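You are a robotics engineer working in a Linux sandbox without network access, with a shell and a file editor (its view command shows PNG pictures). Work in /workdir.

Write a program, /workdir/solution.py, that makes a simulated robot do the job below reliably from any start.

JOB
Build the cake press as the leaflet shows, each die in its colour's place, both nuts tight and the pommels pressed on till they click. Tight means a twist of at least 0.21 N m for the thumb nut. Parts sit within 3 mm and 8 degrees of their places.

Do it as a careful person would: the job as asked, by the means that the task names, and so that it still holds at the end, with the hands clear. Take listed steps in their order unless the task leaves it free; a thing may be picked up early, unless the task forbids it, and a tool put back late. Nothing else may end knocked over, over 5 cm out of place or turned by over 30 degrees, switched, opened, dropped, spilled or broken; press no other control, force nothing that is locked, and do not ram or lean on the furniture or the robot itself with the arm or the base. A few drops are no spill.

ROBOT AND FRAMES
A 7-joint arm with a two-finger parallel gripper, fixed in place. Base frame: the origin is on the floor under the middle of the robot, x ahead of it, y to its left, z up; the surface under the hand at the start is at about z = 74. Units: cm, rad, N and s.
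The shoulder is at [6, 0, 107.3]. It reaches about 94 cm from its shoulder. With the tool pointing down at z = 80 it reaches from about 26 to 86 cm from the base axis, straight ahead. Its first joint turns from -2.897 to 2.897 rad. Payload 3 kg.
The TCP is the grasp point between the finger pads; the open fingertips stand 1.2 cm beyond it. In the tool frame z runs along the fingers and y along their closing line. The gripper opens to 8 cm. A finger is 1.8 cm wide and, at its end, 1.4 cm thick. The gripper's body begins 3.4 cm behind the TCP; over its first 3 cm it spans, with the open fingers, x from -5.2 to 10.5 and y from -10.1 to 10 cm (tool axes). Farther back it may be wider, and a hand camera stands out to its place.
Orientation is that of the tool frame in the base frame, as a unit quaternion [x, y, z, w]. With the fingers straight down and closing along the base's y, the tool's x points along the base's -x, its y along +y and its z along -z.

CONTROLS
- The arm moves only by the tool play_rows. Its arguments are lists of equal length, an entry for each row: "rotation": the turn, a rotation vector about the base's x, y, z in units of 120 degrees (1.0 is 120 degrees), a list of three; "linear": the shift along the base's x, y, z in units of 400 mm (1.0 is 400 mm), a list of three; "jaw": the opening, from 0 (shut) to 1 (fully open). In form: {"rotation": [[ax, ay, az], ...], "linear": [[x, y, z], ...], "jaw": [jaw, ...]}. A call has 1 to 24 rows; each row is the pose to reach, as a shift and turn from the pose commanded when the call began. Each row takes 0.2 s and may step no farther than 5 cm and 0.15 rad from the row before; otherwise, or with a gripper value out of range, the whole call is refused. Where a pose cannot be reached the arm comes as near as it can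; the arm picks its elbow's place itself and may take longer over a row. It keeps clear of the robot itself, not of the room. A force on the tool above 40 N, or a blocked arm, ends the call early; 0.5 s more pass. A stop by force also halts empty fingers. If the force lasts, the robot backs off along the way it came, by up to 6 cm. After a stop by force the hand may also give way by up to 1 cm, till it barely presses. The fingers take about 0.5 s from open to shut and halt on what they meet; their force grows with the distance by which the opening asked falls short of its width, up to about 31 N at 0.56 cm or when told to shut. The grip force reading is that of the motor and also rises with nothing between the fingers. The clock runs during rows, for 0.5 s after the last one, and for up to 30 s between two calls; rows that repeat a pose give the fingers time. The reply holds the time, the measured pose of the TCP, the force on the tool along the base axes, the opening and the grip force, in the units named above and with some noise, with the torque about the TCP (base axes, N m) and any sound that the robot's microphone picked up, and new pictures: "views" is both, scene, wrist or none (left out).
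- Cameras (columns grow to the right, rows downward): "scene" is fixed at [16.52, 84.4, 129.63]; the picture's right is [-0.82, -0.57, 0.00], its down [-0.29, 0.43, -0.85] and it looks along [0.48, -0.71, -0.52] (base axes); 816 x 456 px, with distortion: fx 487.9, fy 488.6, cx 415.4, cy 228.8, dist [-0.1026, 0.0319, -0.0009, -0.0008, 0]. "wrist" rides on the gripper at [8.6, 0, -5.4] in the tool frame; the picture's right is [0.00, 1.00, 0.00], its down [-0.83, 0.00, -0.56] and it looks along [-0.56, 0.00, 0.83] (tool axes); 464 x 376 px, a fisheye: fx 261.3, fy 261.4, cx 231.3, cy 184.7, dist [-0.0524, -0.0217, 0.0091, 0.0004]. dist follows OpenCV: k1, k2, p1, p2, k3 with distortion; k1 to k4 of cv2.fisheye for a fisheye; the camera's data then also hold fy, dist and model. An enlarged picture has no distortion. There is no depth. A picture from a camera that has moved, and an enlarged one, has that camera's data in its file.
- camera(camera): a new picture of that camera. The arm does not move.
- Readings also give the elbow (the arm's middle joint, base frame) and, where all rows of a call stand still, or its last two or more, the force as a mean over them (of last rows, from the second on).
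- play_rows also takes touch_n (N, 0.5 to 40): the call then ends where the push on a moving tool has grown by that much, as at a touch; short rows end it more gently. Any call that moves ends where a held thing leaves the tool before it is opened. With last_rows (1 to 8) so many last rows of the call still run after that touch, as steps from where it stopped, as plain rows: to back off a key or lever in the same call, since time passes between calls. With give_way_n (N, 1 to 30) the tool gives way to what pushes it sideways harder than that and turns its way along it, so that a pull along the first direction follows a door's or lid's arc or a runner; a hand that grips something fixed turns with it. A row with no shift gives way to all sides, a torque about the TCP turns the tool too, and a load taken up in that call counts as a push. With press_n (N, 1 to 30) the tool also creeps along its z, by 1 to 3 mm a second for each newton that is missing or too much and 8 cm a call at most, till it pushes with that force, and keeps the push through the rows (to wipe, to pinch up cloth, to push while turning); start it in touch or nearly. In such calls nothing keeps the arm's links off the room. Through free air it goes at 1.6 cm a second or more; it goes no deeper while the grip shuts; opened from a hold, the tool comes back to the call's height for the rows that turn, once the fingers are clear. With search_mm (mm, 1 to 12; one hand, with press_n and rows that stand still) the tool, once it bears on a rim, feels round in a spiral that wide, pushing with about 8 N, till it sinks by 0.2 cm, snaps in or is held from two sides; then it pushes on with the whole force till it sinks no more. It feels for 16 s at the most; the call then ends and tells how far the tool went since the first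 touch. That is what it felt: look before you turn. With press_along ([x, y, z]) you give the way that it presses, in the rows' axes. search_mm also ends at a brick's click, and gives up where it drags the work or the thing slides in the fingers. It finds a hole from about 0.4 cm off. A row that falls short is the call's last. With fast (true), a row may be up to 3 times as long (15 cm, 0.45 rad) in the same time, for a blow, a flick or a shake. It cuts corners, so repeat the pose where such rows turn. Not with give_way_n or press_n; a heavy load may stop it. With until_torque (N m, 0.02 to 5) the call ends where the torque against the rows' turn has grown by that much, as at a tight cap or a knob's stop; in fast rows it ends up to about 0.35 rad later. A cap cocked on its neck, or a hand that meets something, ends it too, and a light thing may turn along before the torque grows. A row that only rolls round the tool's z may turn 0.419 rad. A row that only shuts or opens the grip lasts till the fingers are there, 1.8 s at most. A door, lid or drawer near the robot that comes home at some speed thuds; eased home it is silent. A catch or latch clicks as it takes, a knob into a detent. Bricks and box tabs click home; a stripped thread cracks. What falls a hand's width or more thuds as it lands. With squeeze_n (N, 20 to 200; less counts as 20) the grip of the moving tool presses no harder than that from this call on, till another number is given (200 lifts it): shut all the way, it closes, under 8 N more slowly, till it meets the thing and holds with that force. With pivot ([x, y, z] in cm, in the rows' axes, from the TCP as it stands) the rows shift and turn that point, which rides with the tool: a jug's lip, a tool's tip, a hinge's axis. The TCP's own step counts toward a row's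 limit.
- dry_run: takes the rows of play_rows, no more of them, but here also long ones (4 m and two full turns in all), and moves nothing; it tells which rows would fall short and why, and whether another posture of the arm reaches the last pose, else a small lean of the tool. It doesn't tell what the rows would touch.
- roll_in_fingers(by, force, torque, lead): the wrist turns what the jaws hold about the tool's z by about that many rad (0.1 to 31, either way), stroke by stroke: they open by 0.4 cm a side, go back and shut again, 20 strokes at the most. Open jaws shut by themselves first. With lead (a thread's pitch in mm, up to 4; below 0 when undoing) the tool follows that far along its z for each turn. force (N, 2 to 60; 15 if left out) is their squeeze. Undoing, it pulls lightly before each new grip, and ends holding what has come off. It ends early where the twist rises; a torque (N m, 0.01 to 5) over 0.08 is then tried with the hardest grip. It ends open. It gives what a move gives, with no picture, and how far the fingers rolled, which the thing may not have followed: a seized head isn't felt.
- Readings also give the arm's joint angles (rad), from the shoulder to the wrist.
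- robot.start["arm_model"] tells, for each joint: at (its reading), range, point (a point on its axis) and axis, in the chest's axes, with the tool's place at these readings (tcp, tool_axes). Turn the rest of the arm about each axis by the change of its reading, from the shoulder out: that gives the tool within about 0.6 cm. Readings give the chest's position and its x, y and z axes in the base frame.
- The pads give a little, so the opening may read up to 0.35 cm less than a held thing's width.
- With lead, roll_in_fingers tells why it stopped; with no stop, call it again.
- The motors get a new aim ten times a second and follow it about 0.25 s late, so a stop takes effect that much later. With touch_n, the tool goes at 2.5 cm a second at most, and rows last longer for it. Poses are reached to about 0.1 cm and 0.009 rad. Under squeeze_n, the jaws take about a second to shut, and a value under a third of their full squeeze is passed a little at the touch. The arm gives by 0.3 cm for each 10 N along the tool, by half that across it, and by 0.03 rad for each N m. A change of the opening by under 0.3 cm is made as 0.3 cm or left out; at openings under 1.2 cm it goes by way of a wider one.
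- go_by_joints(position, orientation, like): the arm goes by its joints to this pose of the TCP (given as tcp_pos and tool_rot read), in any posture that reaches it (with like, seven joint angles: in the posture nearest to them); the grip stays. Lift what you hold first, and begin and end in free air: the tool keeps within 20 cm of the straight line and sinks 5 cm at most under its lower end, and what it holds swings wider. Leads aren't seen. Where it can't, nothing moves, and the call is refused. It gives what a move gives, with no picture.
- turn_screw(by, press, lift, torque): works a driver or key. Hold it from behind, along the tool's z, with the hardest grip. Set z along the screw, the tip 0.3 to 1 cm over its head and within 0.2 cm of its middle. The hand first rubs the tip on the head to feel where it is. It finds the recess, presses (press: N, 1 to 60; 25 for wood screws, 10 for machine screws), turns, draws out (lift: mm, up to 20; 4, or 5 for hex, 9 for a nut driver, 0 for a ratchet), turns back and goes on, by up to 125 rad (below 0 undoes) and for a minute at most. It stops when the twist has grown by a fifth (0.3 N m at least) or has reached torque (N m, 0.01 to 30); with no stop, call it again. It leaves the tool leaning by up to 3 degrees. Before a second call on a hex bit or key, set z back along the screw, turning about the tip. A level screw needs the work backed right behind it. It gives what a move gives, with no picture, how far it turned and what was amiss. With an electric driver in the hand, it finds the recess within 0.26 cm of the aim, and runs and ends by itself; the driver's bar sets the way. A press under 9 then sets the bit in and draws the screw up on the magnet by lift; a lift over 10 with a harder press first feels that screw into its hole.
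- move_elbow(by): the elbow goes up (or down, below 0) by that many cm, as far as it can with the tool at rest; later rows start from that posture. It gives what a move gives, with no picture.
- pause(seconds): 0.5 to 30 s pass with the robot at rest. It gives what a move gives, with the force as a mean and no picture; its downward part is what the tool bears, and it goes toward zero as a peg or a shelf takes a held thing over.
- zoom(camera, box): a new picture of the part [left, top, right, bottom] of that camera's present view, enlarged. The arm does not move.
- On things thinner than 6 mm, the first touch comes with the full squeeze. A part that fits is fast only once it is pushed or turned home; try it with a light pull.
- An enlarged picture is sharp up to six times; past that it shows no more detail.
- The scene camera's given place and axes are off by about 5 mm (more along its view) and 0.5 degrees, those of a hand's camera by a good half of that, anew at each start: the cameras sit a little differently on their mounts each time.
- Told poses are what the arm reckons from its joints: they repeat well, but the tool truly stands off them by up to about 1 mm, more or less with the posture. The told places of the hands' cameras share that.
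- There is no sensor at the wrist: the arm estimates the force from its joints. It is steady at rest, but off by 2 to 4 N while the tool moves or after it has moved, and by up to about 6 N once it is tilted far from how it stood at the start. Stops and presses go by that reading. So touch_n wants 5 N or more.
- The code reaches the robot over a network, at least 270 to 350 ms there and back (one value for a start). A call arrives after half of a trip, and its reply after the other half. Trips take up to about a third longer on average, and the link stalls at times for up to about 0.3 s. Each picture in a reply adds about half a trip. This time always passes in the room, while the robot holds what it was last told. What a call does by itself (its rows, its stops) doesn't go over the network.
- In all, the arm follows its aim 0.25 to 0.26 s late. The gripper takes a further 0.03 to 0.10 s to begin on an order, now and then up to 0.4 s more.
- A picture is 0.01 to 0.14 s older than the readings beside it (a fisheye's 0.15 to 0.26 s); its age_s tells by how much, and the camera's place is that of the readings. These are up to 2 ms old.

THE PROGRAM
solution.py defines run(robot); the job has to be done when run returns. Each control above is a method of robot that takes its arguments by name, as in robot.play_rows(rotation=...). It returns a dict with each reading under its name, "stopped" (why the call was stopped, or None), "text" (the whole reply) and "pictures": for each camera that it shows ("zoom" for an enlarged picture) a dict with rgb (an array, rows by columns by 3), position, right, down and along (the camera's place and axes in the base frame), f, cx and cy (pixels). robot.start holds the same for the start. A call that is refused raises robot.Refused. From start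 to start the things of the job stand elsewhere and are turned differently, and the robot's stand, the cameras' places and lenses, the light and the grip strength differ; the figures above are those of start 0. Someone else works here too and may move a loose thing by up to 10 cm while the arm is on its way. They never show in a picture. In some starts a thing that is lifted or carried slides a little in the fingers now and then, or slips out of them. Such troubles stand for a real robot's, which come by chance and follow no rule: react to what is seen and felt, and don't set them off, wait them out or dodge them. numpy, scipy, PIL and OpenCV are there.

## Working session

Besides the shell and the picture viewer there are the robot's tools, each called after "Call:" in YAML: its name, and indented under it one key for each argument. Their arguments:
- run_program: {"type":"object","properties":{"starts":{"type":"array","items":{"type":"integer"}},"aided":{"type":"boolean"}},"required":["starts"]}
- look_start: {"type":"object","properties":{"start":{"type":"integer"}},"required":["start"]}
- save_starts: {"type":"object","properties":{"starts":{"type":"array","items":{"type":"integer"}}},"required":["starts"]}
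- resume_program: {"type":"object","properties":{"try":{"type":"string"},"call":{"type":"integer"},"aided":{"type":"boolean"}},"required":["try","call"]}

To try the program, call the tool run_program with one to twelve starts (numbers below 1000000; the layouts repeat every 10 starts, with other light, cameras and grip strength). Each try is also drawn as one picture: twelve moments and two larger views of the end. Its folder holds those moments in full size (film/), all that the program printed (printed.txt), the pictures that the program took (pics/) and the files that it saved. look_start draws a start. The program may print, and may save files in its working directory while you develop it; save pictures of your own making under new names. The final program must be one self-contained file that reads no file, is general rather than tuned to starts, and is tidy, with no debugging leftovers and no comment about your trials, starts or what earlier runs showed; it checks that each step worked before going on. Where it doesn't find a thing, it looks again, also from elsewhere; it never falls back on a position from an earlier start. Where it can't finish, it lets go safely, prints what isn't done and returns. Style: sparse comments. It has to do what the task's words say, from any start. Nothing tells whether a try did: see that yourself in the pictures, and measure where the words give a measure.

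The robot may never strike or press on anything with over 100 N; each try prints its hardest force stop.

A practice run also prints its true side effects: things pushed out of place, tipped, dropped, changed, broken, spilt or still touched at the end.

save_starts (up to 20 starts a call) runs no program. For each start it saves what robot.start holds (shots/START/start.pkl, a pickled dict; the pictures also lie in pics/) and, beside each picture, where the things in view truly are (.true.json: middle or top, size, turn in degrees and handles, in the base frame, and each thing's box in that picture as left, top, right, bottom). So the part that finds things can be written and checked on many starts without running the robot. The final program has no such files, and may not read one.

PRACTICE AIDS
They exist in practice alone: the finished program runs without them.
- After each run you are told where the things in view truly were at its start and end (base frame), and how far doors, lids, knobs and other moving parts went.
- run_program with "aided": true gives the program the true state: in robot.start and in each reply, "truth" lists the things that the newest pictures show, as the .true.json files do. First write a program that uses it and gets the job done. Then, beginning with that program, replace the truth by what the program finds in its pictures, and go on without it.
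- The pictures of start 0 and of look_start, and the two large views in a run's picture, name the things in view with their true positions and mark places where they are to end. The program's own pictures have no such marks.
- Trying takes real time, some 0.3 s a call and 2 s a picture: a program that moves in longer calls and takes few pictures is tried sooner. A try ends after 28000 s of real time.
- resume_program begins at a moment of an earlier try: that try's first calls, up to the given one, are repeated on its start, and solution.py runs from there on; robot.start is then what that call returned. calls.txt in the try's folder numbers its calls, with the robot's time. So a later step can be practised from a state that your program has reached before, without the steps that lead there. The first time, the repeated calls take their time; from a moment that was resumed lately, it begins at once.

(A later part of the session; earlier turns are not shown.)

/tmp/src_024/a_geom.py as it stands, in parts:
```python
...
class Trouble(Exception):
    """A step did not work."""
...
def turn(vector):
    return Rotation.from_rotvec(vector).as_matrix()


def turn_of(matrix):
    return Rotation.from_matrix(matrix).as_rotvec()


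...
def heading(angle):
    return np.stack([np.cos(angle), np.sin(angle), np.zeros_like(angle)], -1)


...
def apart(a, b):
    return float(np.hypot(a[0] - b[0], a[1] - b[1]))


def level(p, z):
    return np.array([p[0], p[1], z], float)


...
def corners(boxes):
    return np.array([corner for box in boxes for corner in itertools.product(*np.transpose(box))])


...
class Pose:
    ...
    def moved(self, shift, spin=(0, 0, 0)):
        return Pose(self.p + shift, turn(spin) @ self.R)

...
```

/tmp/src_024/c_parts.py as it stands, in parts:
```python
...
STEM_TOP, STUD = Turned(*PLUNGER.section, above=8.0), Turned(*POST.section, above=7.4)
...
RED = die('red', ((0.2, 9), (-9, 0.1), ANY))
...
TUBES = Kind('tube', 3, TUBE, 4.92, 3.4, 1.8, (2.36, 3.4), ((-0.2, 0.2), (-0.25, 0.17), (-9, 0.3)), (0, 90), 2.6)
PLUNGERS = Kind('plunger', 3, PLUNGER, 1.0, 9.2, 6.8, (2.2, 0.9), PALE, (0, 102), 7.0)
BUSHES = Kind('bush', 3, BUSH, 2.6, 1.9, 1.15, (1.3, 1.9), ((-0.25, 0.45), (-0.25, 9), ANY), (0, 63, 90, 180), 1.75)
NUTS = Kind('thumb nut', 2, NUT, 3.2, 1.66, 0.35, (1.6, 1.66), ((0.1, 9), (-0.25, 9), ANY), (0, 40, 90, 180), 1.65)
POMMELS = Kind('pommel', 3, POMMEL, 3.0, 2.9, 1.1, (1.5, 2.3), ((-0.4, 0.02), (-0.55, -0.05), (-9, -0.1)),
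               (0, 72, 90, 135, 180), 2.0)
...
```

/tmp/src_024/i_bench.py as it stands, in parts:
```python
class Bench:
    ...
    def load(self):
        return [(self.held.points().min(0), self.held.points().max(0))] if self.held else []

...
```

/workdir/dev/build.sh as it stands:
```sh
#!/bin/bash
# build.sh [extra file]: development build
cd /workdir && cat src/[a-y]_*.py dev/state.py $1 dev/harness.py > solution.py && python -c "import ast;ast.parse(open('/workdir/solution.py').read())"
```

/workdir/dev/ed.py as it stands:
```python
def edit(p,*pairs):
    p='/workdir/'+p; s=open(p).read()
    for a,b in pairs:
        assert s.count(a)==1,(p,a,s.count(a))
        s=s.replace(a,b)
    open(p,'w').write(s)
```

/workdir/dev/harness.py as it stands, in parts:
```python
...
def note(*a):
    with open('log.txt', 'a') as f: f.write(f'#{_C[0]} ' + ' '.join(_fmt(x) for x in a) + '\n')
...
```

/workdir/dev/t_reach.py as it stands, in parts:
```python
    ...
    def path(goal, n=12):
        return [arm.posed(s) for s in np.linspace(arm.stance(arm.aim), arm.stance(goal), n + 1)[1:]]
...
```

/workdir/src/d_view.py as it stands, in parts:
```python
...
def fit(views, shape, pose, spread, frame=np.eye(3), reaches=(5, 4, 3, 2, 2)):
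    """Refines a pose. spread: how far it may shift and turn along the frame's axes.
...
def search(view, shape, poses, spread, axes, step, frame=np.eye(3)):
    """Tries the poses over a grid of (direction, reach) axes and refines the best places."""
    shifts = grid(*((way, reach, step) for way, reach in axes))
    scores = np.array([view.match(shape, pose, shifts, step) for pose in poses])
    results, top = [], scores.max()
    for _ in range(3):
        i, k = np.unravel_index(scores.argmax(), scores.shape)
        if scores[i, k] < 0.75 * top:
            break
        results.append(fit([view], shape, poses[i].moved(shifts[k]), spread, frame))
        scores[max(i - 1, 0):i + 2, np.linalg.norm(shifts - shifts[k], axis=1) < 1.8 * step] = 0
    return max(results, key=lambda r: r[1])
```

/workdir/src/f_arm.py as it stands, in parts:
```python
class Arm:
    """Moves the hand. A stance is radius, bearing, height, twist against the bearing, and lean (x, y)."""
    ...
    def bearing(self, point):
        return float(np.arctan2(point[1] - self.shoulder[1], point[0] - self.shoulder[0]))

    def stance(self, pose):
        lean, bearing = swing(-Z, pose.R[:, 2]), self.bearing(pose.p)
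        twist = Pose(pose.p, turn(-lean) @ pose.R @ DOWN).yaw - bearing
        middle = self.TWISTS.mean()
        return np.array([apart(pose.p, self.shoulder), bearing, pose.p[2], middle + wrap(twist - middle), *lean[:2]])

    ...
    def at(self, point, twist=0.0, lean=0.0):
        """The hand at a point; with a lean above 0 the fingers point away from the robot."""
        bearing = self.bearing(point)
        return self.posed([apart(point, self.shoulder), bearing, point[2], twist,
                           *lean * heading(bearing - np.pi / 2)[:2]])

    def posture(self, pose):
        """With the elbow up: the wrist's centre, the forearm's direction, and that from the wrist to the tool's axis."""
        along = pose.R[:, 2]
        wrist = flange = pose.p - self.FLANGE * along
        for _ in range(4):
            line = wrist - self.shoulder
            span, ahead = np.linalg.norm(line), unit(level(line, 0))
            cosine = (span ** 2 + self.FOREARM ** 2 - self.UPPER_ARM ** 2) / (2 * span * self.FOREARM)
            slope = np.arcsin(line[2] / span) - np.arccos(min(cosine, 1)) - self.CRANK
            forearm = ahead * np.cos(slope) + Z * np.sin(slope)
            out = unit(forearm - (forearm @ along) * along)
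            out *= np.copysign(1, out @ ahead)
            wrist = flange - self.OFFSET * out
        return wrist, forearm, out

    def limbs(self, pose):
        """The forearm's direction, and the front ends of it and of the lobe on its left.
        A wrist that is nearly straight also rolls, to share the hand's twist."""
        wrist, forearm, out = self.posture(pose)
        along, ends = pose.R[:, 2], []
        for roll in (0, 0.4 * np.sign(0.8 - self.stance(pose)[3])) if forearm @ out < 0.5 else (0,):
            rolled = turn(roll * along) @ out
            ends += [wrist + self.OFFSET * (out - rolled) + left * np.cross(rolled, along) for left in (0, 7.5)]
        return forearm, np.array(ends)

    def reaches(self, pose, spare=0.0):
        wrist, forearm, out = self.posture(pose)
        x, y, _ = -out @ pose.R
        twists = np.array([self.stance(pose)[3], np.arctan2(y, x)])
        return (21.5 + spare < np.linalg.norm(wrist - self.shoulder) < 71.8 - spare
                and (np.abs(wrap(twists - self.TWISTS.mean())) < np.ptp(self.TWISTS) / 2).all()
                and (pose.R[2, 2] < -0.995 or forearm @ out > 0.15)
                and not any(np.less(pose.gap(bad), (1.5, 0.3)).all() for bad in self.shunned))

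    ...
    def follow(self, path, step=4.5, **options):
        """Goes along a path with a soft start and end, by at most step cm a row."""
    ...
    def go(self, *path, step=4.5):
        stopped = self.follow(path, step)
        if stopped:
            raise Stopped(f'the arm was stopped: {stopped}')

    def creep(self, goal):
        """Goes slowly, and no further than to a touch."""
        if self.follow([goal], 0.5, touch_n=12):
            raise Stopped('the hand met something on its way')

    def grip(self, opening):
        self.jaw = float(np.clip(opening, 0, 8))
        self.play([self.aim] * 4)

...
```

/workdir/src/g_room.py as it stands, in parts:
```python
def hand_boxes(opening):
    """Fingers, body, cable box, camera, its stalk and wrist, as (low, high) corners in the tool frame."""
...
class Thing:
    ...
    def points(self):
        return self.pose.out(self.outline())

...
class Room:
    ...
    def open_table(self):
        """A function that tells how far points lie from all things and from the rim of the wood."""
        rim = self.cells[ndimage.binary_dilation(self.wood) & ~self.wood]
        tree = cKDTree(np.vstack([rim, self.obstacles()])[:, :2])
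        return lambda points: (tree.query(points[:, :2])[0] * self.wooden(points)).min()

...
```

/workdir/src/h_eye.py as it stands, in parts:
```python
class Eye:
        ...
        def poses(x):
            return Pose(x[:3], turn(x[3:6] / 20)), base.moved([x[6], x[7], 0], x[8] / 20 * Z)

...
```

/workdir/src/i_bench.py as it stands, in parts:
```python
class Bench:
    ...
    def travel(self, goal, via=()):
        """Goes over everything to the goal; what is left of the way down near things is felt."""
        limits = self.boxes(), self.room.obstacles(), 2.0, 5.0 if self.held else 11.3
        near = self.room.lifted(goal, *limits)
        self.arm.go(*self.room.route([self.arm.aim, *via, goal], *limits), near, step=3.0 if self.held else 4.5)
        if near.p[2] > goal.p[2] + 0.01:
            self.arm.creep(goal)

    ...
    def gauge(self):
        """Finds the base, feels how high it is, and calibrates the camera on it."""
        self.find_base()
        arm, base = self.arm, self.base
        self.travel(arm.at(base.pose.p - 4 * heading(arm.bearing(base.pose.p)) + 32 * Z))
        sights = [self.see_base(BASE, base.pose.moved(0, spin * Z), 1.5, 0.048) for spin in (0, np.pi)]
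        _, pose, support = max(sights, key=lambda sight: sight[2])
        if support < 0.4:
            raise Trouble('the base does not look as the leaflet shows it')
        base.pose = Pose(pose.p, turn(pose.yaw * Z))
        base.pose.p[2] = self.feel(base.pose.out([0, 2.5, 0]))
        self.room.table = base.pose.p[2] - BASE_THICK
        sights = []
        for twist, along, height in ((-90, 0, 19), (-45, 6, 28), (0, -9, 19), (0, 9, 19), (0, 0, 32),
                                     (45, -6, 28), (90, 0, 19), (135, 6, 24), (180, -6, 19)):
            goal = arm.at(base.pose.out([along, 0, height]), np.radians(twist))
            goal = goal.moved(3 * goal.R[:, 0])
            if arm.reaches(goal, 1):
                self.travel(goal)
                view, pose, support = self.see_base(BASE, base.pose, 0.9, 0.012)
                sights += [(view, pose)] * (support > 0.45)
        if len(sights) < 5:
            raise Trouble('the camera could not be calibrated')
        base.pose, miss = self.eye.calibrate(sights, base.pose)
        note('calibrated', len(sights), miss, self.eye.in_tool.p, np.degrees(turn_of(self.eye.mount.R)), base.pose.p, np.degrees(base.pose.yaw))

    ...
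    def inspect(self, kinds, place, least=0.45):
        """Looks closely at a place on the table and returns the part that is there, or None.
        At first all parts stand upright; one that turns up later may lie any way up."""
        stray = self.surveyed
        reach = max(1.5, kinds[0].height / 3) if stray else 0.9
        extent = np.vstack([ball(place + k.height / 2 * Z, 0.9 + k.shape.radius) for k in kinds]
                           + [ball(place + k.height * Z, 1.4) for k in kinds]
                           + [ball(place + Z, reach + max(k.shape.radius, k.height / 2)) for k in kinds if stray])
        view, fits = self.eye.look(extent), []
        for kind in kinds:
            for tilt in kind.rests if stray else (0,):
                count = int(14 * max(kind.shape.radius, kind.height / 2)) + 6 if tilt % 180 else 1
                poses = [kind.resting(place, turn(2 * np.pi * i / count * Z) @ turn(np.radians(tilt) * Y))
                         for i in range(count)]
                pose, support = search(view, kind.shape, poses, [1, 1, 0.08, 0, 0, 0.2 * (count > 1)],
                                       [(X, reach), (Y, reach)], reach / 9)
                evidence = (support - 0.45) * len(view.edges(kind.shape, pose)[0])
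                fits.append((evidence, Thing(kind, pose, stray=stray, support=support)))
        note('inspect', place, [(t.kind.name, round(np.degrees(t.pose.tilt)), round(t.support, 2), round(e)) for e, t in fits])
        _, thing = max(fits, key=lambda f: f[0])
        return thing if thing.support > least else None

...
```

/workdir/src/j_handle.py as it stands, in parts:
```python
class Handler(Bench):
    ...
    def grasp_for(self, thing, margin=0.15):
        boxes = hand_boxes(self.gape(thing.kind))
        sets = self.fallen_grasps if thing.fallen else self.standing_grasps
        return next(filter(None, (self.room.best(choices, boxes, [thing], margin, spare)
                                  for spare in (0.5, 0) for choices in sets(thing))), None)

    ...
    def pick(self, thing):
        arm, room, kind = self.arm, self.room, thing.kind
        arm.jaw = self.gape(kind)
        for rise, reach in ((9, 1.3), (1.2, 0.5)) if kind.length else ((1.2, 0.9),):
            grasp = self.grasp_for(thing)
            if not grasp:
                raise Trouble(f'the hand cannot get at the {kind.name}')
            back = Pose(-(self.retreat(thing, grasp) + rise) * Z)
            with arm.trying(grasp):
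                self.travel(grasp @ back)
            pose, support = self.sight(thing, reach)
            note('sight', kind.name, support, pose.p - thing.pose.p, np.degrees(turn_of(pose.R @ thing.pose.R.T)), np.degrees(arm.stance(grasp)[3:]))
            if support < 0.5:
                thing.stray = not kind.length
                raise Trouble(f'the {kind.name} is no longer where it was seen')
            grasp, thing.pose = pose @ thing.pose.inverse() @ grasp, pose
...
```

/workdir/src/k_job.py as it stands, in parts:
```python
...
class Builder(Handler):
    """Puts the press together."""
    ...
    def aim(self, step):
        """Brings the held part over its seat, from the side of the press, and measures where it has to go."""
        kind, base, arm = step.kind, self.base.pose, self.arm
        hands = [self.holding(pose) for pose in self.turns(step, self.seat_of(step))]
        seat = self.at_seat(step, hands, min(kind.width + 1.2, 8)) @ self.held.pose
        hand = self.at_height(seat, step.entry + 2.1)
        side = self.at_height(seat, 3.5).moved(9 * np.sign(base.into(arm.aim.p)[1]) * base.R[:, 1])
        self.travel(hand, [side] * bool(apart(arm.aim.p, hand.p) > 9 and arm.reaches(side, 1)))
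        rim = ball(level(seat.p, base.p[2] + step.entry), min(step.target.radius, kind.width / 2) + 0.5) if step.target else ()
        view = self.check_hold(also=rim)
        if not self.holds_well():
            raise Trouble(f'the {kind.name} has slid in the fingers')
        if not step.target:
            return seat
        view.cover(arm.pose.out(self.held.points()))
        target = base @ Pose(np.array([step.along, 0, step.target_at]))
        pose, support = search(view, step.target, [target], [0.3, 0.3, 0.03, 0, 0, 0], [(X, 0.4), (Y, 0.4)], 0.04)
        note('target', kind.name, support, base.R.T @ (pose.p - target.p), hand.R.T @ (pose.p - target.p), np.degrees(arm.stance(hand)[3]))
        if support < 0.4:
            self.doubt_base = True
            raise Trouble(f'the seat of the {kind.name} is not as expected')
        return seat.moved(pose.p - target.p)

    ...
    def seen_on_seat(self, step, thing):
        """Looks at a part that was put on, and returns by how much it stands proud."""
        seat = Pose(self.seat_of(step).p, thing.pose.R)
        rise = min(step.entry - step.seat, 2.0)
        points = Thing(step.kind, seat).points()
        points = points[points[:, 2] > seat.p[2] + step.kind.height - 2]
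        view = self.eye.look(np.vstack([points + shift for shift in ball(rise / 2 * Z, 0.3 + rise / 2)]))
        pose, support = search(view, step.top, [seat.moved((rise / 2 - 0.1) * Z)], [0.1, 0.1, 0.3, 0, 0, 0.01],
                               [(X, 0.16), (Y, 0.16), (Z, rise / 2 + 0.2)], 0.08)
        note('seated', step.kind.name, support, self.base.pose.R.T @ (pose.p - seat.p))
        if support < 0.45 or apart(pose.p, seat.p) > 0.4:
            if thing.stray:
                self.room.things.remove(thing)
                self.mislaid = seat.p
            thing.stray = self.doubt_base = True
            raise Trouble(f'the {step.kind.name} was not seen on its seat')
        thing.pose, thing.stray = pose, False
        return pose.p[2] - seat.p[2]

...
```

```bash
cd /workdir; python - <<'E'
import re,glob,collections
out=collections.defaultdict(list)
for f in glob.glob('runs/02[2-7]_*/log.txt'):
    for l in open(f):
        if ' inspect ' in l:
            fits=re.findall(r'\[([a-z ]+) (\d+) ([\d.]+) (-?\d+)\]',l)
            if not fits: continue
            b=max(fits,key=lambda x:int(x[3]))
            out[b[0]].append((int(b[3]),float(b[2]),int(b[1]),f.split('/')[1]+l.split()[0]))
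for k,v in out.items():
    v.sort(); print(k,len(v),[x for x in v if x[1]>.45][:7], 'median',v[len(v)//2][:2])
E
```

```text
pommel 27 [(2, 0.46, 0, '027_start16#62'), (51, 0.9, 0, '024_start7#63'), (56, 0.95, 0, '024_start4#64'), (57, 0.96, 0, '027_start14#63'), (58, 0.92, 0, '024_start7#64'), (59, 0.87, 0, '024_start4#59'), (59, 0.97, 0, '027_start8#33')] median (61, 0.94)
plunger 21 [(81, 0.94, 0, '027_start8#38'), (91, 0.89, 0, '024_start4#37'), (98, 0.94, 0, '027_start14#37'), (99, 0.93, 0, '027_start8#37'), (130, 0.88, 0, '024_start4#65'), (132, 0.88, 0, '027_start19#34'), (134, 0.89, 0, '027_start14#64')] median (149, 0.93)
tube 63 [(30, 0.55, 0, '024_start4#288'), (38, 0.58, 0, '027_start19#55'), (40, 0.59, 0, '027_start14#56'), (51, 0.62, 0, '024_start4#55'), (55, 0.64, 0, '027_start8#53'), (57, 0.65, 0, '024_start6#46'), (57, 0.77, 0, '027_start14#41')] median (68, 0.69)
bush 28 [(10, 0.83, 90, '027_start16#303'), (49, 0.63, 0, '024_start6#39'), (56, 0.66, 0, '027_start8#61'), (60, 0.68, 0, '027_start16#40'), (66, 0.7, 0, '027_start8#62'), (72, 0.72, 0, '024_start4#60'), (76, 0.74, 0, '024_start7#37')] median (84, 0.77)
red die 7 [(57, 0.71, 0, '027_start19#54'), (67, 0.75, 0, '027_start14#49'), (69, 0.76, 0, '027_start16#45'), (70, 0.76, 0, '024_start4#48'), (71, 0.77, 0, '024_start6#44'), (74, 0.78, 0, '027_start8#52'), (75, 0.78, 0, '024_start7#54')] median (70, 0.76)
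green die 7 [(55, 0.7, 0, '027_start16#59'), (57, 0.71, 0, '024_start6#57'), (59, 0.71, 0, '027_start19#58'), (60, 0.72, 0, '024_start4#51'), (75, 0.78, 0, '024_start7#51'), (75, 0.78, 0, '027_start14#52'), (84, 0.82, 0, '027_start8#41')] median (60, 0.72)
thumb nut 19 [(37, 0.68, 90, '027_start16#536'), (68, 0.88, 0, '027_start19#41'), (73, 0.99, 0, '027_start8#42'), (74, 0.92, 0, '027_start14#53'), (74, 0.92, 0, '027_start8#46'), (77, 0.94, 0, '027_start14#54'), (78, 0.94, 0, '024_start7#56')] median (80, 0.96)
yellow die 11 [(62, 0.73, 0, '024_start4#53'), (77, 0.79, 0, '027_start14#55'), (83, 0.82, 0, '027_start16#46'), (86, 0.83, 0, '024_start7#46'), (86, 0.83, 0, '027_start8#34'), (89, 0.84, 0, '024_start6#45'), (94, 0.87, 0, '027_start19#155')] median (86, 0.83)
```

```bash
cd /workdir; for r in runs/02[2-7]_*; do r=$(basename $r); grep -n "TROUBLE" runs/$r/log.txt | grep -v "cannot get" | while read l; do n=$(echo $l | sed 's/.*#\([0-9]*\) .*/\1/'); echo "$r $l" | cut -c1-90; grep "^#$n " runs/$r/raw.txt | cut -c1-260; done; done
```

```text
022_start2 128:#329 TROUBLE the bush is no longer where it was seen
#329 zoom 0 {'camera': 'wrist'} None
022_start5 32:#100 TROUBLE the hand met something on its way
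#100 play_rows 4 {'touch_n': 8} 169.8 [73.92 5.77 78.06] [-0.4 -1 -2.1] 0 22.2 [-0.127 0.829 0.239 1.637 -0.271 0.707 -1.309] stopped in row 4: the held thing left the tool; the commanded pose is now the measured one
023_start1 103:#258 TROUBLE 9 the hand met something on its way
#258 play_rows 5 {'touch_n': 8} 493.2 [79.6 16.98 77.1] [-0.6 0.6 -0.3] 4.69 0 [-0.063 1.014 0.216 1.511 -1.292 0.052 -2.098] stopped in row 4: the arm was blocked; the commanded pose is now the measured one
023_start1 107:#274 TROUBLE 10 the grasp missed the red die
#274 play_rows 22 {'touch_n': 8} 523.3 [34.49 8.41 95.82] [1.2 0.6 0] 5.88 0.1 [1.056 -1.14 -1.018 3.032 -1.119 1.044 -0.065] None
023_start1 110:#288 TROUBLE 11 the grasp missed the green die
#288 play_rows 20 {'touch_n': 8} 552.3 [45.5 27.26 85.9] [-0.8 0.7 -0.1] 5.95 0.1 [2.866 -0.473 -2.185 2.719 0.503 -0.564 -2.838] None
023_start1 113:#301 TROUBLE 12 the grasp missed the tube
#301 play_rows 10 {'touch_n': 8} 581.7 [53.72 16.96 87.67] [1.1 0.3 0.2] 6.46 0.1 [2.065 1.733 -1.405 2.59 2.306 1.206 -3.636] None
024_start4 97:#284 TROUBLE the tube is no longer where it was seen
#284 zoom 0 {'camera': 'wrist'} None
024_start4 123:#355 TROUBLE the part slipped out of the fingers
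#355 play_rows 4 {} 660.1 [64.55 40.52 82] [1.7 0.6 0.6] 0 28.3 [0.522 0.817 0.101 1.515 -0.105 0.803 -0.199] stopped in row 4: the held thing left the tool; the commanded pose is now the measured one
024_start4 130:#373 TROUBLE the part slipped out of the fingers
#373 play_rows 4 {} 691 [65.4 39.4 81.99] [1.5 -0.8 0.5] 0 27.5 [0.511 0.822 0.093 1.503 -0.099 0.819 -0.202] stopped in row 4: the held thing left the tool; the commanded pose is now the measured one
024_start4 188:#529 TROUBLE the green die could not be stood upright
#529 play_rows 5 {'touch_n': 8} 974.9 [65.55 39.65 79.37] [1.6 0.4 -0.6] 6.02 0.1 [0.45 0.892 0.173 1.457 -0.185 0.817 -0.162] None
024_start4 245:#682 TROUBLE the green die could not be stood upright
#682 play_rows 5 {'touch_n': 8} 1254.2 [65.35 39.7 79.23] [2.8 -0.2 0.4] 6.02 0.2 [0.44 0.887 0.185 1.477 -0.201 0.792 -0.154] None
024_start4 302:#835 TROUBLE the green die could not be stood upright
#835 play_rows 5 {'touch_n': 8} 1532.9 [65.2 39.8 79.28] [1.8 -1 0.6] 6.02 0.1 [0.438 0.887 0.188 1.475 -0.206 0.801 -0.15] None
024_start4 359:#988 TROUBLE the green die could not be stood upright
#988 play_rows 5 {'touch_n': 8} 1813.4 [65.2 39.97 79.29] [1.2 0 -0.1] 6.02 0 [0.442 0.888 0.188 1.473 -0.204 0.799 -0.152] None
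024_start6 90:#248 TROUBLE the hand met something on its way
#248 play_rows 9 {'touch_n': 8} 463.5 [80.71 -43.29 78.35] [0.2 -0.5 0] 6.44 0 [-0.499 1.288 -0.044 0.923 0.157 0.408 -0.194] stopped in row 7: the force on the tool changed by as much as was asked; the commanded pose now lies on the row's line, as far along a
024_start7 27:#88 TROUBLE the part slipped out of the fingers
#88 play_rows 24 {'touch_n': 6} 149.2 [67.39 9.31 77.91] [0.4 1.1 1] 0 31.5 [-0.112 0.691 0.26 1.915 -0.298 0.567 -1.258] stopped in row 19: the held thing left the tool; the commanded pose is now the measured one
024_start7 41:#125 TROUBLE the part slipped out of the fingers
#125 play_rows 2 {} 222 [67.42 9.27 78.9] [0.8 0 0.1] 0 33.2 [0.051 0.649 0.098 1.93 -0.11 0.559 -0.218] stopped in row 2: the held thing left the tool; the commanded pose is now the measured one
024_start7 45:#134 TROUBLE the yellow die is no longer where it was seen
#134 zoom 0 {'camera': 'wrist'} None
024_start7 134:#368 TROUBLE the part slipped out of the fingers
#368 play_rows 3 {'touch_n': 8} 679.1 [57.78 -24.3 77.91] [0.6 0.3 -0.5] 0 29 [-0.641 0.583 0.185 2.11 -0.227 0.466 -0.103] stopped in row 3: the held thing left the tool; the commanded pose is now the measured one
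024_start7 147:#404 TROUBLE the part slipped out of the fingers
#404 play_rows 4 {'touch_n': 8} 752.8 [48.16 -21.79 77.83] [1.7 1 -0.4] 0 22 [-0.623 0.408 0.119 2.452 -0.159 0.288 -0.15] stopped in row 4: the held thing left the tool; the commanded pose is now the measured one
027_start14 76:#212 TROUBLE the part slipped out of the fingers
#212 play_rows 23 {} 433.8 [55.75 32.83 82.04] [-1 -1.7 -0.6] 0 23.6 [0.571 0.527 0.012 2.039 -0.01 0.578 -0.375] stopped in row 5: the held thing left the tool; the commanded pose is now the measured one
027_start16 56:#153 TROUBLE the hand met something on its way
#153 play_rows 9 {'touch_n': 12} 274 [30.17 -81.72 78.46] [4 -0.1 -0.7] 4.48 0.2 [-1.227 1.232 -0.168 1.094 -0.744 0.105 -2.098] stopped in row 5: the arm was blocked (forearm on something outside); the commanded pose is now the measured one
027_start16 113:#298 TROUBLE the part slipped out of the fingers
#298 play_rows 22 {} 578 [50.54 -36.37 89.03] [1.3 1.6 -1.3] 0 24.3 [-0.503 0.34 -0.185 2.128 0.112 0.684 -0.714] stopped in row 9: the held thing left the tool; the commanded pose is now the measured one
027_start16 201:#511 TROUBLE the part slipped out of the fingers
#511 play_rows 24 {} 1138.4 [73.64 -29.55 80.53] [1.1 1.1 -1.1] 0 24.6 [-0.295 0.942 -0.157 1.328 0.166 0.89 -0.276] stopped in row 4: the held thing left the tool; the commanded pose is now the measured one
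027_start16 216:#545 TROUBLE the part slipped out of the fingers
#545 play_rows 14 {} 1211.9 [73.23 -28.44 80.6] [1.7 -0.2 -0.4] 0 23.9 [-0.321 0.972 0.073 1.302 -0.819 1.084 -1.04] stopped in row 4: the held thing left the tool; the commanded pose is now the measured one
027_start19 53:#150 TROUBLE the yellow die is no longer where it was seen
#150 zoom 0 {'camera': 'wrist'} None
027_start19 137:#355 TROUBLE the hand met something on its way
#355 play_rows 9 {'touch_n': 12} 677.5 [87.93 -25.07 79.14] [0.4 0.2 0.4] 4.08 0 [-0.344 1.218 0.042 1.091 -0.361 0.195 -2.768] stopped in row 3: the force on the tool changed by as much as was asked; the commanded pose now lies on the row's line, as far alonggrep: runs/025_start9/log.txt: No such file or directory
```

```bash
cd /workdir; cp -r src /tmp/src_027; python - <<'E'
import sys; sys.path.insert(0,'dev')
from ed import edit
edit('src/f_arm.py',
('''    def posture(self, pose):
        """With the elbow up: the wrist's centre, the forearm's direction, and that from the wrist to the tool's axis."""
''','''    def posture(self, pose):
        """With the elbow up: the wrist's centre, the forearm's direction, the direction from the wrist to the
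        tool's axis, and how much steeper than the forearm the tool points."""
'''),
('''        return wrist, forearm, out

''','''        return wrist, forearm, out, np.arctan2(-along[2], along @ ahead) + slope

'''),
('''        wrist, forearm, out = self.posture(pose)
        along, ends = pose.R[:, 2], []
        for roll in (0, 0.4 * np.sign(0.8 - self.stance(pose)[3])) if forearm @ out < 0.5 else (0,):
''','''        wrist, forearm, out, bend = self.posture(pose)
        along, ends = pose.R[:, 2], []
        for roll in (0, np.interp(bend, (0.15, 0.45, 0.6), (0.65, 0.4, 0)) * np.sign(0.8 - self.stance(pose)[3])):
'''),
('''        wrist, forearm, out = self.posture(pose)
        x, y, _''','''        wrist, _, out, bend = self.posture(pose)
        x, y, _'''),
("(pose.R[2, 2] < -0.995 or forearm @ out > 0.15)","(pose.R[2, 2] < -0.995 or bend > 0.15)"),
('''        """Goes slowly, and no further than to a touch."""
        if self.follow([goal], 0.5, touch_n=12):
''','''        """Goes slowly, and no further than to a touch. Stretched out, the arm may feel one that is not there."""
        stopped = self.follow([goal], 0.5, touch_n=12)
        if stopped and 'as was asked' in stopped and apart(goal.p, self.shoulder) > 78:
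            stopped = self.follow([goal], 0.2, touch_n=25)
        if stopped:
'''))
edit('src/j_handle.py',
('''            if not grasp:
                raise Trouble(f'the hand cannot''','''            if not grasp:
                arm.shunned.clear()
                raise Trouble(f'the hand cannot'''))
edit('src/d_view.py',("    for _ in range(3):\n        i, k","    for _ in range(5):\n        i, k"))
edit('src/i_bench.py',
('''        _, thing = max(fits, key=lambda f: f[0])
        return thing if thing.support > least else None''','''        evidence, thing = max(fits, key=lambda f: f[0])
        return thing if thing.support > least and evidence > 15 else None'''))
edit('src/k_job.py',
('''        pose, support = search(view, step.target, [target], [0.3, 0.3, 0.03, 0, 0, 0], [(X, 0.4), (Y, 0.4)], 0.04)
''','''        play = 0.4 if step.target is STEM_TOP else 0.16
        pose, support = search(view, step.target, [target], [play, play, 0.03, 0, 0, 0], [(X, play), (Y, play)], 0.04)
'''),
('''        if support < 0.4:
            self.doubt_base = True
            raise Trouble(f'the seat of the {kind.name} is not as expected')
        return seat.moved(pose.p - target.p)
''','''        return seat.moved(pose.p - target.p) if support > 0.55 and apart(pose.p, target.p) < 1.1 * play else seat
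'''),
('''        pose, support = search(view, step.top, [seat.moved((rise / 2 - 0.1) * Z)], [0.1, 0.1, 0.3, 0, 0, 0.01],
                               [(X, 0.16), (Y, 0.16), (Z, rise / 2 + 0.2)], 0.08)
''','''        spread, axes = [0.1, 0.1, 0.3, 0, 0, 0.01], [(X, 0.16), (Y, 0.16), (Z, rise / 2 + 0.2)]
        pose, support = max(search(view, step.top, [seat.moved((rise / 2 - 0.1) * Z)], spread, axes, 0.08),
                            fit([view], step.top, seat, spread), key=lambda found: found[1])
'''))
E
cat > /tmp/far.py <<'E'
exec(open('/workdir/dev/off.py').read())
b=load('/workdir/runs/027_start19/state13.pkl'); room=b.room; room.things=[b.base]; room.clutter=room.clutter[:0]
for kind in (RED,TUBES,PLUNGERS,BUSHES,NUTS,POMMELS):
    out=[]
    for r in np.arange(84,93,.5):
        t=Thing(kind,Pose(level(b.arm.shoulder+r*heading(1.2),room.table))); g=b.grasp_for(t)
        if not g: break
        st=b.arm.stance(g); out.append(f'{r}:{np.degrees(np.linalg.norm(st[4:])):.0f}/{np.degrees(st[3]):.0f}/{b.arm.posture(g)[3]:.2f}')
    print(kind.name,out[::3][:-1],out[-3:])
E
python /tmp/far.py
```

```text
red die ['84.0:22/145/0.69', '85.5:30/145/0.57', '87.0:30/165/0.47'] ['88.5:37/170/0.30', '89.0:37/170/0.35', '89.5:44/175/0.18']
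tube ['84.0:22/140/0.74', '85.5:22/170/0.65', '87.0:30/170/0.48', '88.5:37/175/0.30'] ['89.0:37/175/0.31', '89.5:37/175/0.37', '90.0:44/180/0.21']
plunger ['84.0:15/150/0.90', '85.5:22/150/0.77', '87.0:30/150/0.62', '88.5:30/170/0.55'] ['90.0:37/170/0.38', '90.5:44/170/0.22', '91.0:44/165/0.31']
bush ['84.0:22/140/0.75', '85.5:22/180/0.64', '87.0:30/180/0.46'] ['88.5:37/170/0.29', '89.0:37/165/0.38', '89.5:44/170/0.20']
thumb nut ['84.0:22/145/0.69', '85.5:30/145/0.57', '87.0:30/165/0.47'] ['88.5:37/170/0.30', '89.0:37/170/0.35', '89.5:44/175/0.18']
pommel ['84.0:22/140/0.75', '85.5:30/145/0.57', '87.0:30/180/0.46'] ['88.5:37/170/0.30', '89.0:37/165/0.38', '89.5:44/170/0.20']
```

```bash
cd /workdir; python - <<'E'
import json,glob,numpy as np,pickle
allr=[]
for s in range(10):
    seen={}
    for s2 in (s,s+10):
        for f in glob.glob(f'shots/{s2}/pics/*.true.json'):
            d=json.load(open(f)); d=d if isinstance(d,list) else d.get('things',d)
            for t in d:
                p=t.get('middle') or t.get('top') or t.get('position')
                if p is not None: seen[t['name']]=np.array(p)
    rs=sorted(((np.hypot(p[0]-6,p[1]),n,p) for n,p in seen.items() if any(k in n for k in('die','tube','plunger','bush','nut','pommel'))),key=lambda x:-x[0])
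    print(s,len(rs),[(round(r,1),n,round(p[0]),round(p[1])) for r,n,p in rs[:3]], 'min',round(rs[-1][0],1))
    allr+=[r[0] for r in rs]
print(np.round(sorted(allr)[::-1][:30],1))
E
```

```text
Traceback (most recent call last):
  File "<stdin>", line 12, in <module>
IndexError: list index out of range
```

```bash
cd /workdir; ls shots/0 shots/0/pics; f=$(ls shots/0/pics/*scene*.true.json); head -c 700 $f
```

```text
shots/0:
pics
start.pkl

shots/0/pics:
000_scene.json
000_scene.png
000_scene.true.json
000_wrist.json
000_wrist.png
000_wrist.true.json
{"time_s": 0.0, "things": [{"name": "press base", "centre": [59.4, 6.5, 79.1], "size": [32.0, 9.0, 10.2], "yaw": -95.0, "tilt": 0, "foot_top_z": [74.0, 84.2], "box": [390, 171, 510, 276]}, {"name": "bed plate", "centre": [73.3, 0.0, 75.6], "size": [31.0, 5.8, 0.8], "yaw": -87.0, "tilt": 0, "foot_top_z": [75.2, 76.0], "box": [371, 173, 459, 234]}, {"name": "guide bar", "centre": [48.0, 5.5, 74.5], "size": [30.0, 3.6, 1.0], "yaw": 83.0, "tilt": 0, "foot_top_z": [74.0, 75.0], "box": [456, 216, 547, 287]}, {"name": "yellow pattern die", "centre": [39.5, 42.6, 74.8], "size": [4.4, 4.4, 1.6], "yaw": 155.0, "tilt": 0, "foot_top_z": [74.0, 75.6], "box": [432, 367, 463, 398]}, {"name": "forming tube"
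```

```bash
cd /workdir; python - <<'E'
import json,glob,numpy as np,pickle
allr=[]
for s in range(10):
    seen={}
    for s2 in (s,s+10):
        for f in glob.glob(f'shots/{s2}/pics/*.true.json'):
            for t in json.load(open(f))['things']:
                seen[(t['name'],round(t['centre'][0]/3),round(t['centre'][1]/3)) if 0 else t['name']]=np.array(t['centre'])
    rs=sorted(((np.hypot(p[0]-6,p[1]),n,p) for n,p in seen.items() if any(k in n for k in('die','tube','plunger','bush','nut','pommel'))),key=lambda x:-x[0])
    b=seen.get('press base')
    print(s,len(rs),[(float(round(r,1)),n,round(p[0]),round(p[1])) for r,n,p in rs[:3]], 'min',round(rs[-1][0],1),'base r',round(np.hypot(b[0]-6,b[1]),1))
    allr+=[r[0] for r in rs]
print(np.round(sorted(allr)[::-1][:30],1))
E
```

```text
0 7 [(85.8, 'red pattern die', 80, 44), (75.1, 'black pommel', 77, -26), (69.0, 'forming tube', 62, 40)] min 32.2 base r 53.8
1 7 [(78.8, 'yellow pattern die', 77, 34), (72.5, 'plunger', 74, -26), (68.9, 'guide bush', 54, -49)] min 30.2 base r 58.0
2 7 [(84.5, 'red pattern die', 76, 47), (78.7, 'plunger', 77, -34), (72.3, 'green pattern die', 59, 50)] min 38.5 base r 57.1
3 7 [(79.4, 'red pattern die', 78, 34), (78.0, 'forming tube', 71, 43), (77.1, 'guide bush', 71, -41)] min 54.4 base r 50.5
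4 7 [(88.3, 'green pattern die', 88, 32), (80.1, 'black pommel', 84, -16), (78.6, 'red pattern die', 69, 48)] min 57.6 base r 61.9
5 7 [(76.0, 'green pattern die', 68, 44), (74.7, 'yellow pattern die', 72, 35), (73.3, 'guide bush', 65, -44)] min 52.6 base r 57.4
6 7 [(88.0, 'black pommel', 31, -84), (72.1, 'green pattern die', 67, -38), (66.3, 'plunger', 23, -64)] min 33.6 base r 59.3
7 7 [(82.4, 'red pattern die', 78, 39), (76.5, 'green pattern die', 60, 54), (73.8, 'forming tube', 70, 37)] min 57.2 base r 62.0
8 7 [(75.2, 'forming tube', 67, 44), (75.0, 'red pattern die', 59, 53), (67.5, 'guide bush', 68, -27)] min 38.6 base r 58.0
9 7 [(75.2, 'green pattern die', 80, 12), (74.4, 'red pattern die', 74, 30), (67.1, 'forming tube', 58, 42)] min 47.9 base r 57.1
[88.3 88.  85.8 84.5 82.4 80.1 79.4 78.8 78.7 78.6 78.  77.1 76.5 76.
 75.2 75.2 75.1 75.  74.7 74.4 74.3 74.2 73.8 73.3 72.8 72.5 72.4 72.3
 72.1 71.8]
```

```bash
cd /workdir; python - <<'E'
import json,glob,numpy as np,pickle
allr=[]
for s in range(10):
    T=json.load(open(f'shots/{s}/pics/000_scene.true.json'))['things']
    rs=sorted(((np.hypot(t['centre'][0]-6,t['centre'][1]),t['name'],t['centre']) for t in T if any(k in t['name'] for k in('die','tube','plunger','bush','nut','pommel'))),key=lambda x:-x[0])
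    print(s,len(rs),[(float(round(r,1)),n[-6:],round(p[0]),round(p[1])) for r,n,p in rs[:3]], 'min',round(rs[-1][0],1))
    allr+=[r[0] for r in rs]
print(np.round(sorted(allr)[::-1][:30],1))
E
```

```text
0 13 [(85.8, 'rn die', 80, 44), (75.2, 'e bush', 80, -11), (75.1, 'pommel', 77, -26)] min 32.2
1 13 [(80.8, 'g tube', 83, 24), (78.8, 'rn die', 77, 34), (72.5, 'lunger', 74, -26)] min 30.2
2 13 [(84.6, 'rn die', 76, 47), (78.8, 'lunger', 77, -34), (74.0, 'e bush', 70, -37)] min 38.5
3 13 [(88.9, 'lunger', 91, -26), (82.7, 'lunger', 87, -17), (79.4, 'rn die', 78, 34)] min 54.3
4 13 [(88.3, 'rn die', 88, 32), (80.1, 'pommel', 84, -16), (78.6, 'rn die', 69, 48)] min 54.5
5 13 [(76.0, 'rn die', 68, 44), (74.7, 'rn die', 72, 35), (73.3, 'e bush', 65, -44)] min 49.1
6 13 [(88.0, 'pommel', 31, -84), (87.2, 'g tube', 82, -44), (77.8, 'lunger', 16, -77)] min 33.6
7 13 [(82.4, 'rn die', 78, 39), (76.5, 'rn die', 60, 54), (73.9, 'g tube', 70, 37)] min 47.5
8 13 [(84.3, 'g tube', 82, 37), (76.7, 'e bush', 76, -32), (75.2, 'g tube', 67, 44)] min 38.6
9 13 [(88.7, 'e bush', 91, -26), (75.2, 'rn die', 80, 12), (74.4, 'rn die', 74, 30)] min 40.2
[88.9 88.7 88.3 88.  87.2 85.8 84.6 84.3 82.7 82.4 80.8 80.1 79.4 78.8
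 78.8 78.6 78.  77.8 77.1 76.7 76.5 76.  75.2 75.2 75.2 75.1 75.  74.8
 74.7 74.4]
```

```bash
cd /workdir; cat > dev/t_stress.py <<'E'

# ---- development only: emulated drops ----
_RNG = [None]; _PLAN = {}; _INJ = [None]
def _plan(robot):
    rng = _RNG[0] = np.random.default_rng(int(np.asarray(robot.start['pictures']['scene']['rgb']).sum()))
    for i in rng.choice(np.arange(0, 19), 5, replace=False): _PLAN[int(i)] = ('move', float(rng.uniform(0.12, 0.8)))
    _PLAN[int(rng.choice([1, 2, 3, 4, 5, 6, 7, 8, 9]))] = ('tip', 0)
    note('PLAN', sorted(_PLAN.items()))
_play = Arm.play
def play(self, poses, **o):
    if _INJ[0] is None or len(poses) < 5: return _play(self, poses, **o)
    (frac, width), _INJ[0] = _INJ[0], None
    k = max(int(frac * len(poses)), 1); first = max(k - 20, 0)
    if first: _play(self, poses[:first])
    rows, aim = poses[first:k + 2], self.aim
    note('INJECT at', rows[min(k - first, len(rows) - 1)].p)
    self.reading = self.robot.play_rows(linear=[((r.p - aim.p) / 40).tolist() for r in rows], rotation=[(turn_of(r.R @ aim.R.T) / np.radians(120)).tolist() for r in rows],
        jaw=[0 if i < k - first else min((width + 0.9) / 8, 1) for i in range(len(rows))])
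    self.aim = self.pose
    return _play(self, [self.aim] * 4)
Arm.play = play
_aim = Builder.aim
def aim(self, step):
    what = _PLAN.pop(19 - len(self.steps), None); arm = self.arm
    if what and what[0] == 'move': _INJ[0] = (what[1], step.kind.width)
    if what and what[0] == 'tip':
        p = arm.aim.p; away = [level(arm.shoulder + r * heading(arm.bearing(p) + a), self.room.table) for r in (52, 60, 68) for a in np.arange(-1, 1, .1)]
        free = self.room.open_table(); spot = max(away, key=lambda q: min(free(q[None]), 12) - 0.02 * apart(q, p))
        self.travel(arm.at(spot + 18 * Z, np.pi / 2)); R = turn(np.radians(68 if step.kind is not PLUNGERS else 45) * arm.aim.R[:, 1]) @ arm.aim.R
        arm.go(Pose(arm.aim.p, R))
        low = min(arm.aim.out(self.held.points())[:, 2].min(), arm.aim.out(corners(hand_boxes(5)))[:, 2].min())
        arm.follow([arm.aim.moved((self.room.table + 2 - low) * Z)], 0.5, touch_n=10)
        note('INJECT tip', arm.aim.p, np.degrees((arm.aim @ self.held.pose).tilt))
        arm.loaded = False; arm.grip(8); arm.go(arm.aim.moved(12 * Z)); arm.go(arm.at(arm.aim.p, np.pi / 2)); arm.loaded = True; arm.grip(0)
    return _aim(self, step)
Builder.aim = aim
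_run0 = run
def run(robot):
    _plan(robot); _run0(robot)
E
dev/build.sh dev/t_stress.py
```

```text
(no output)
```

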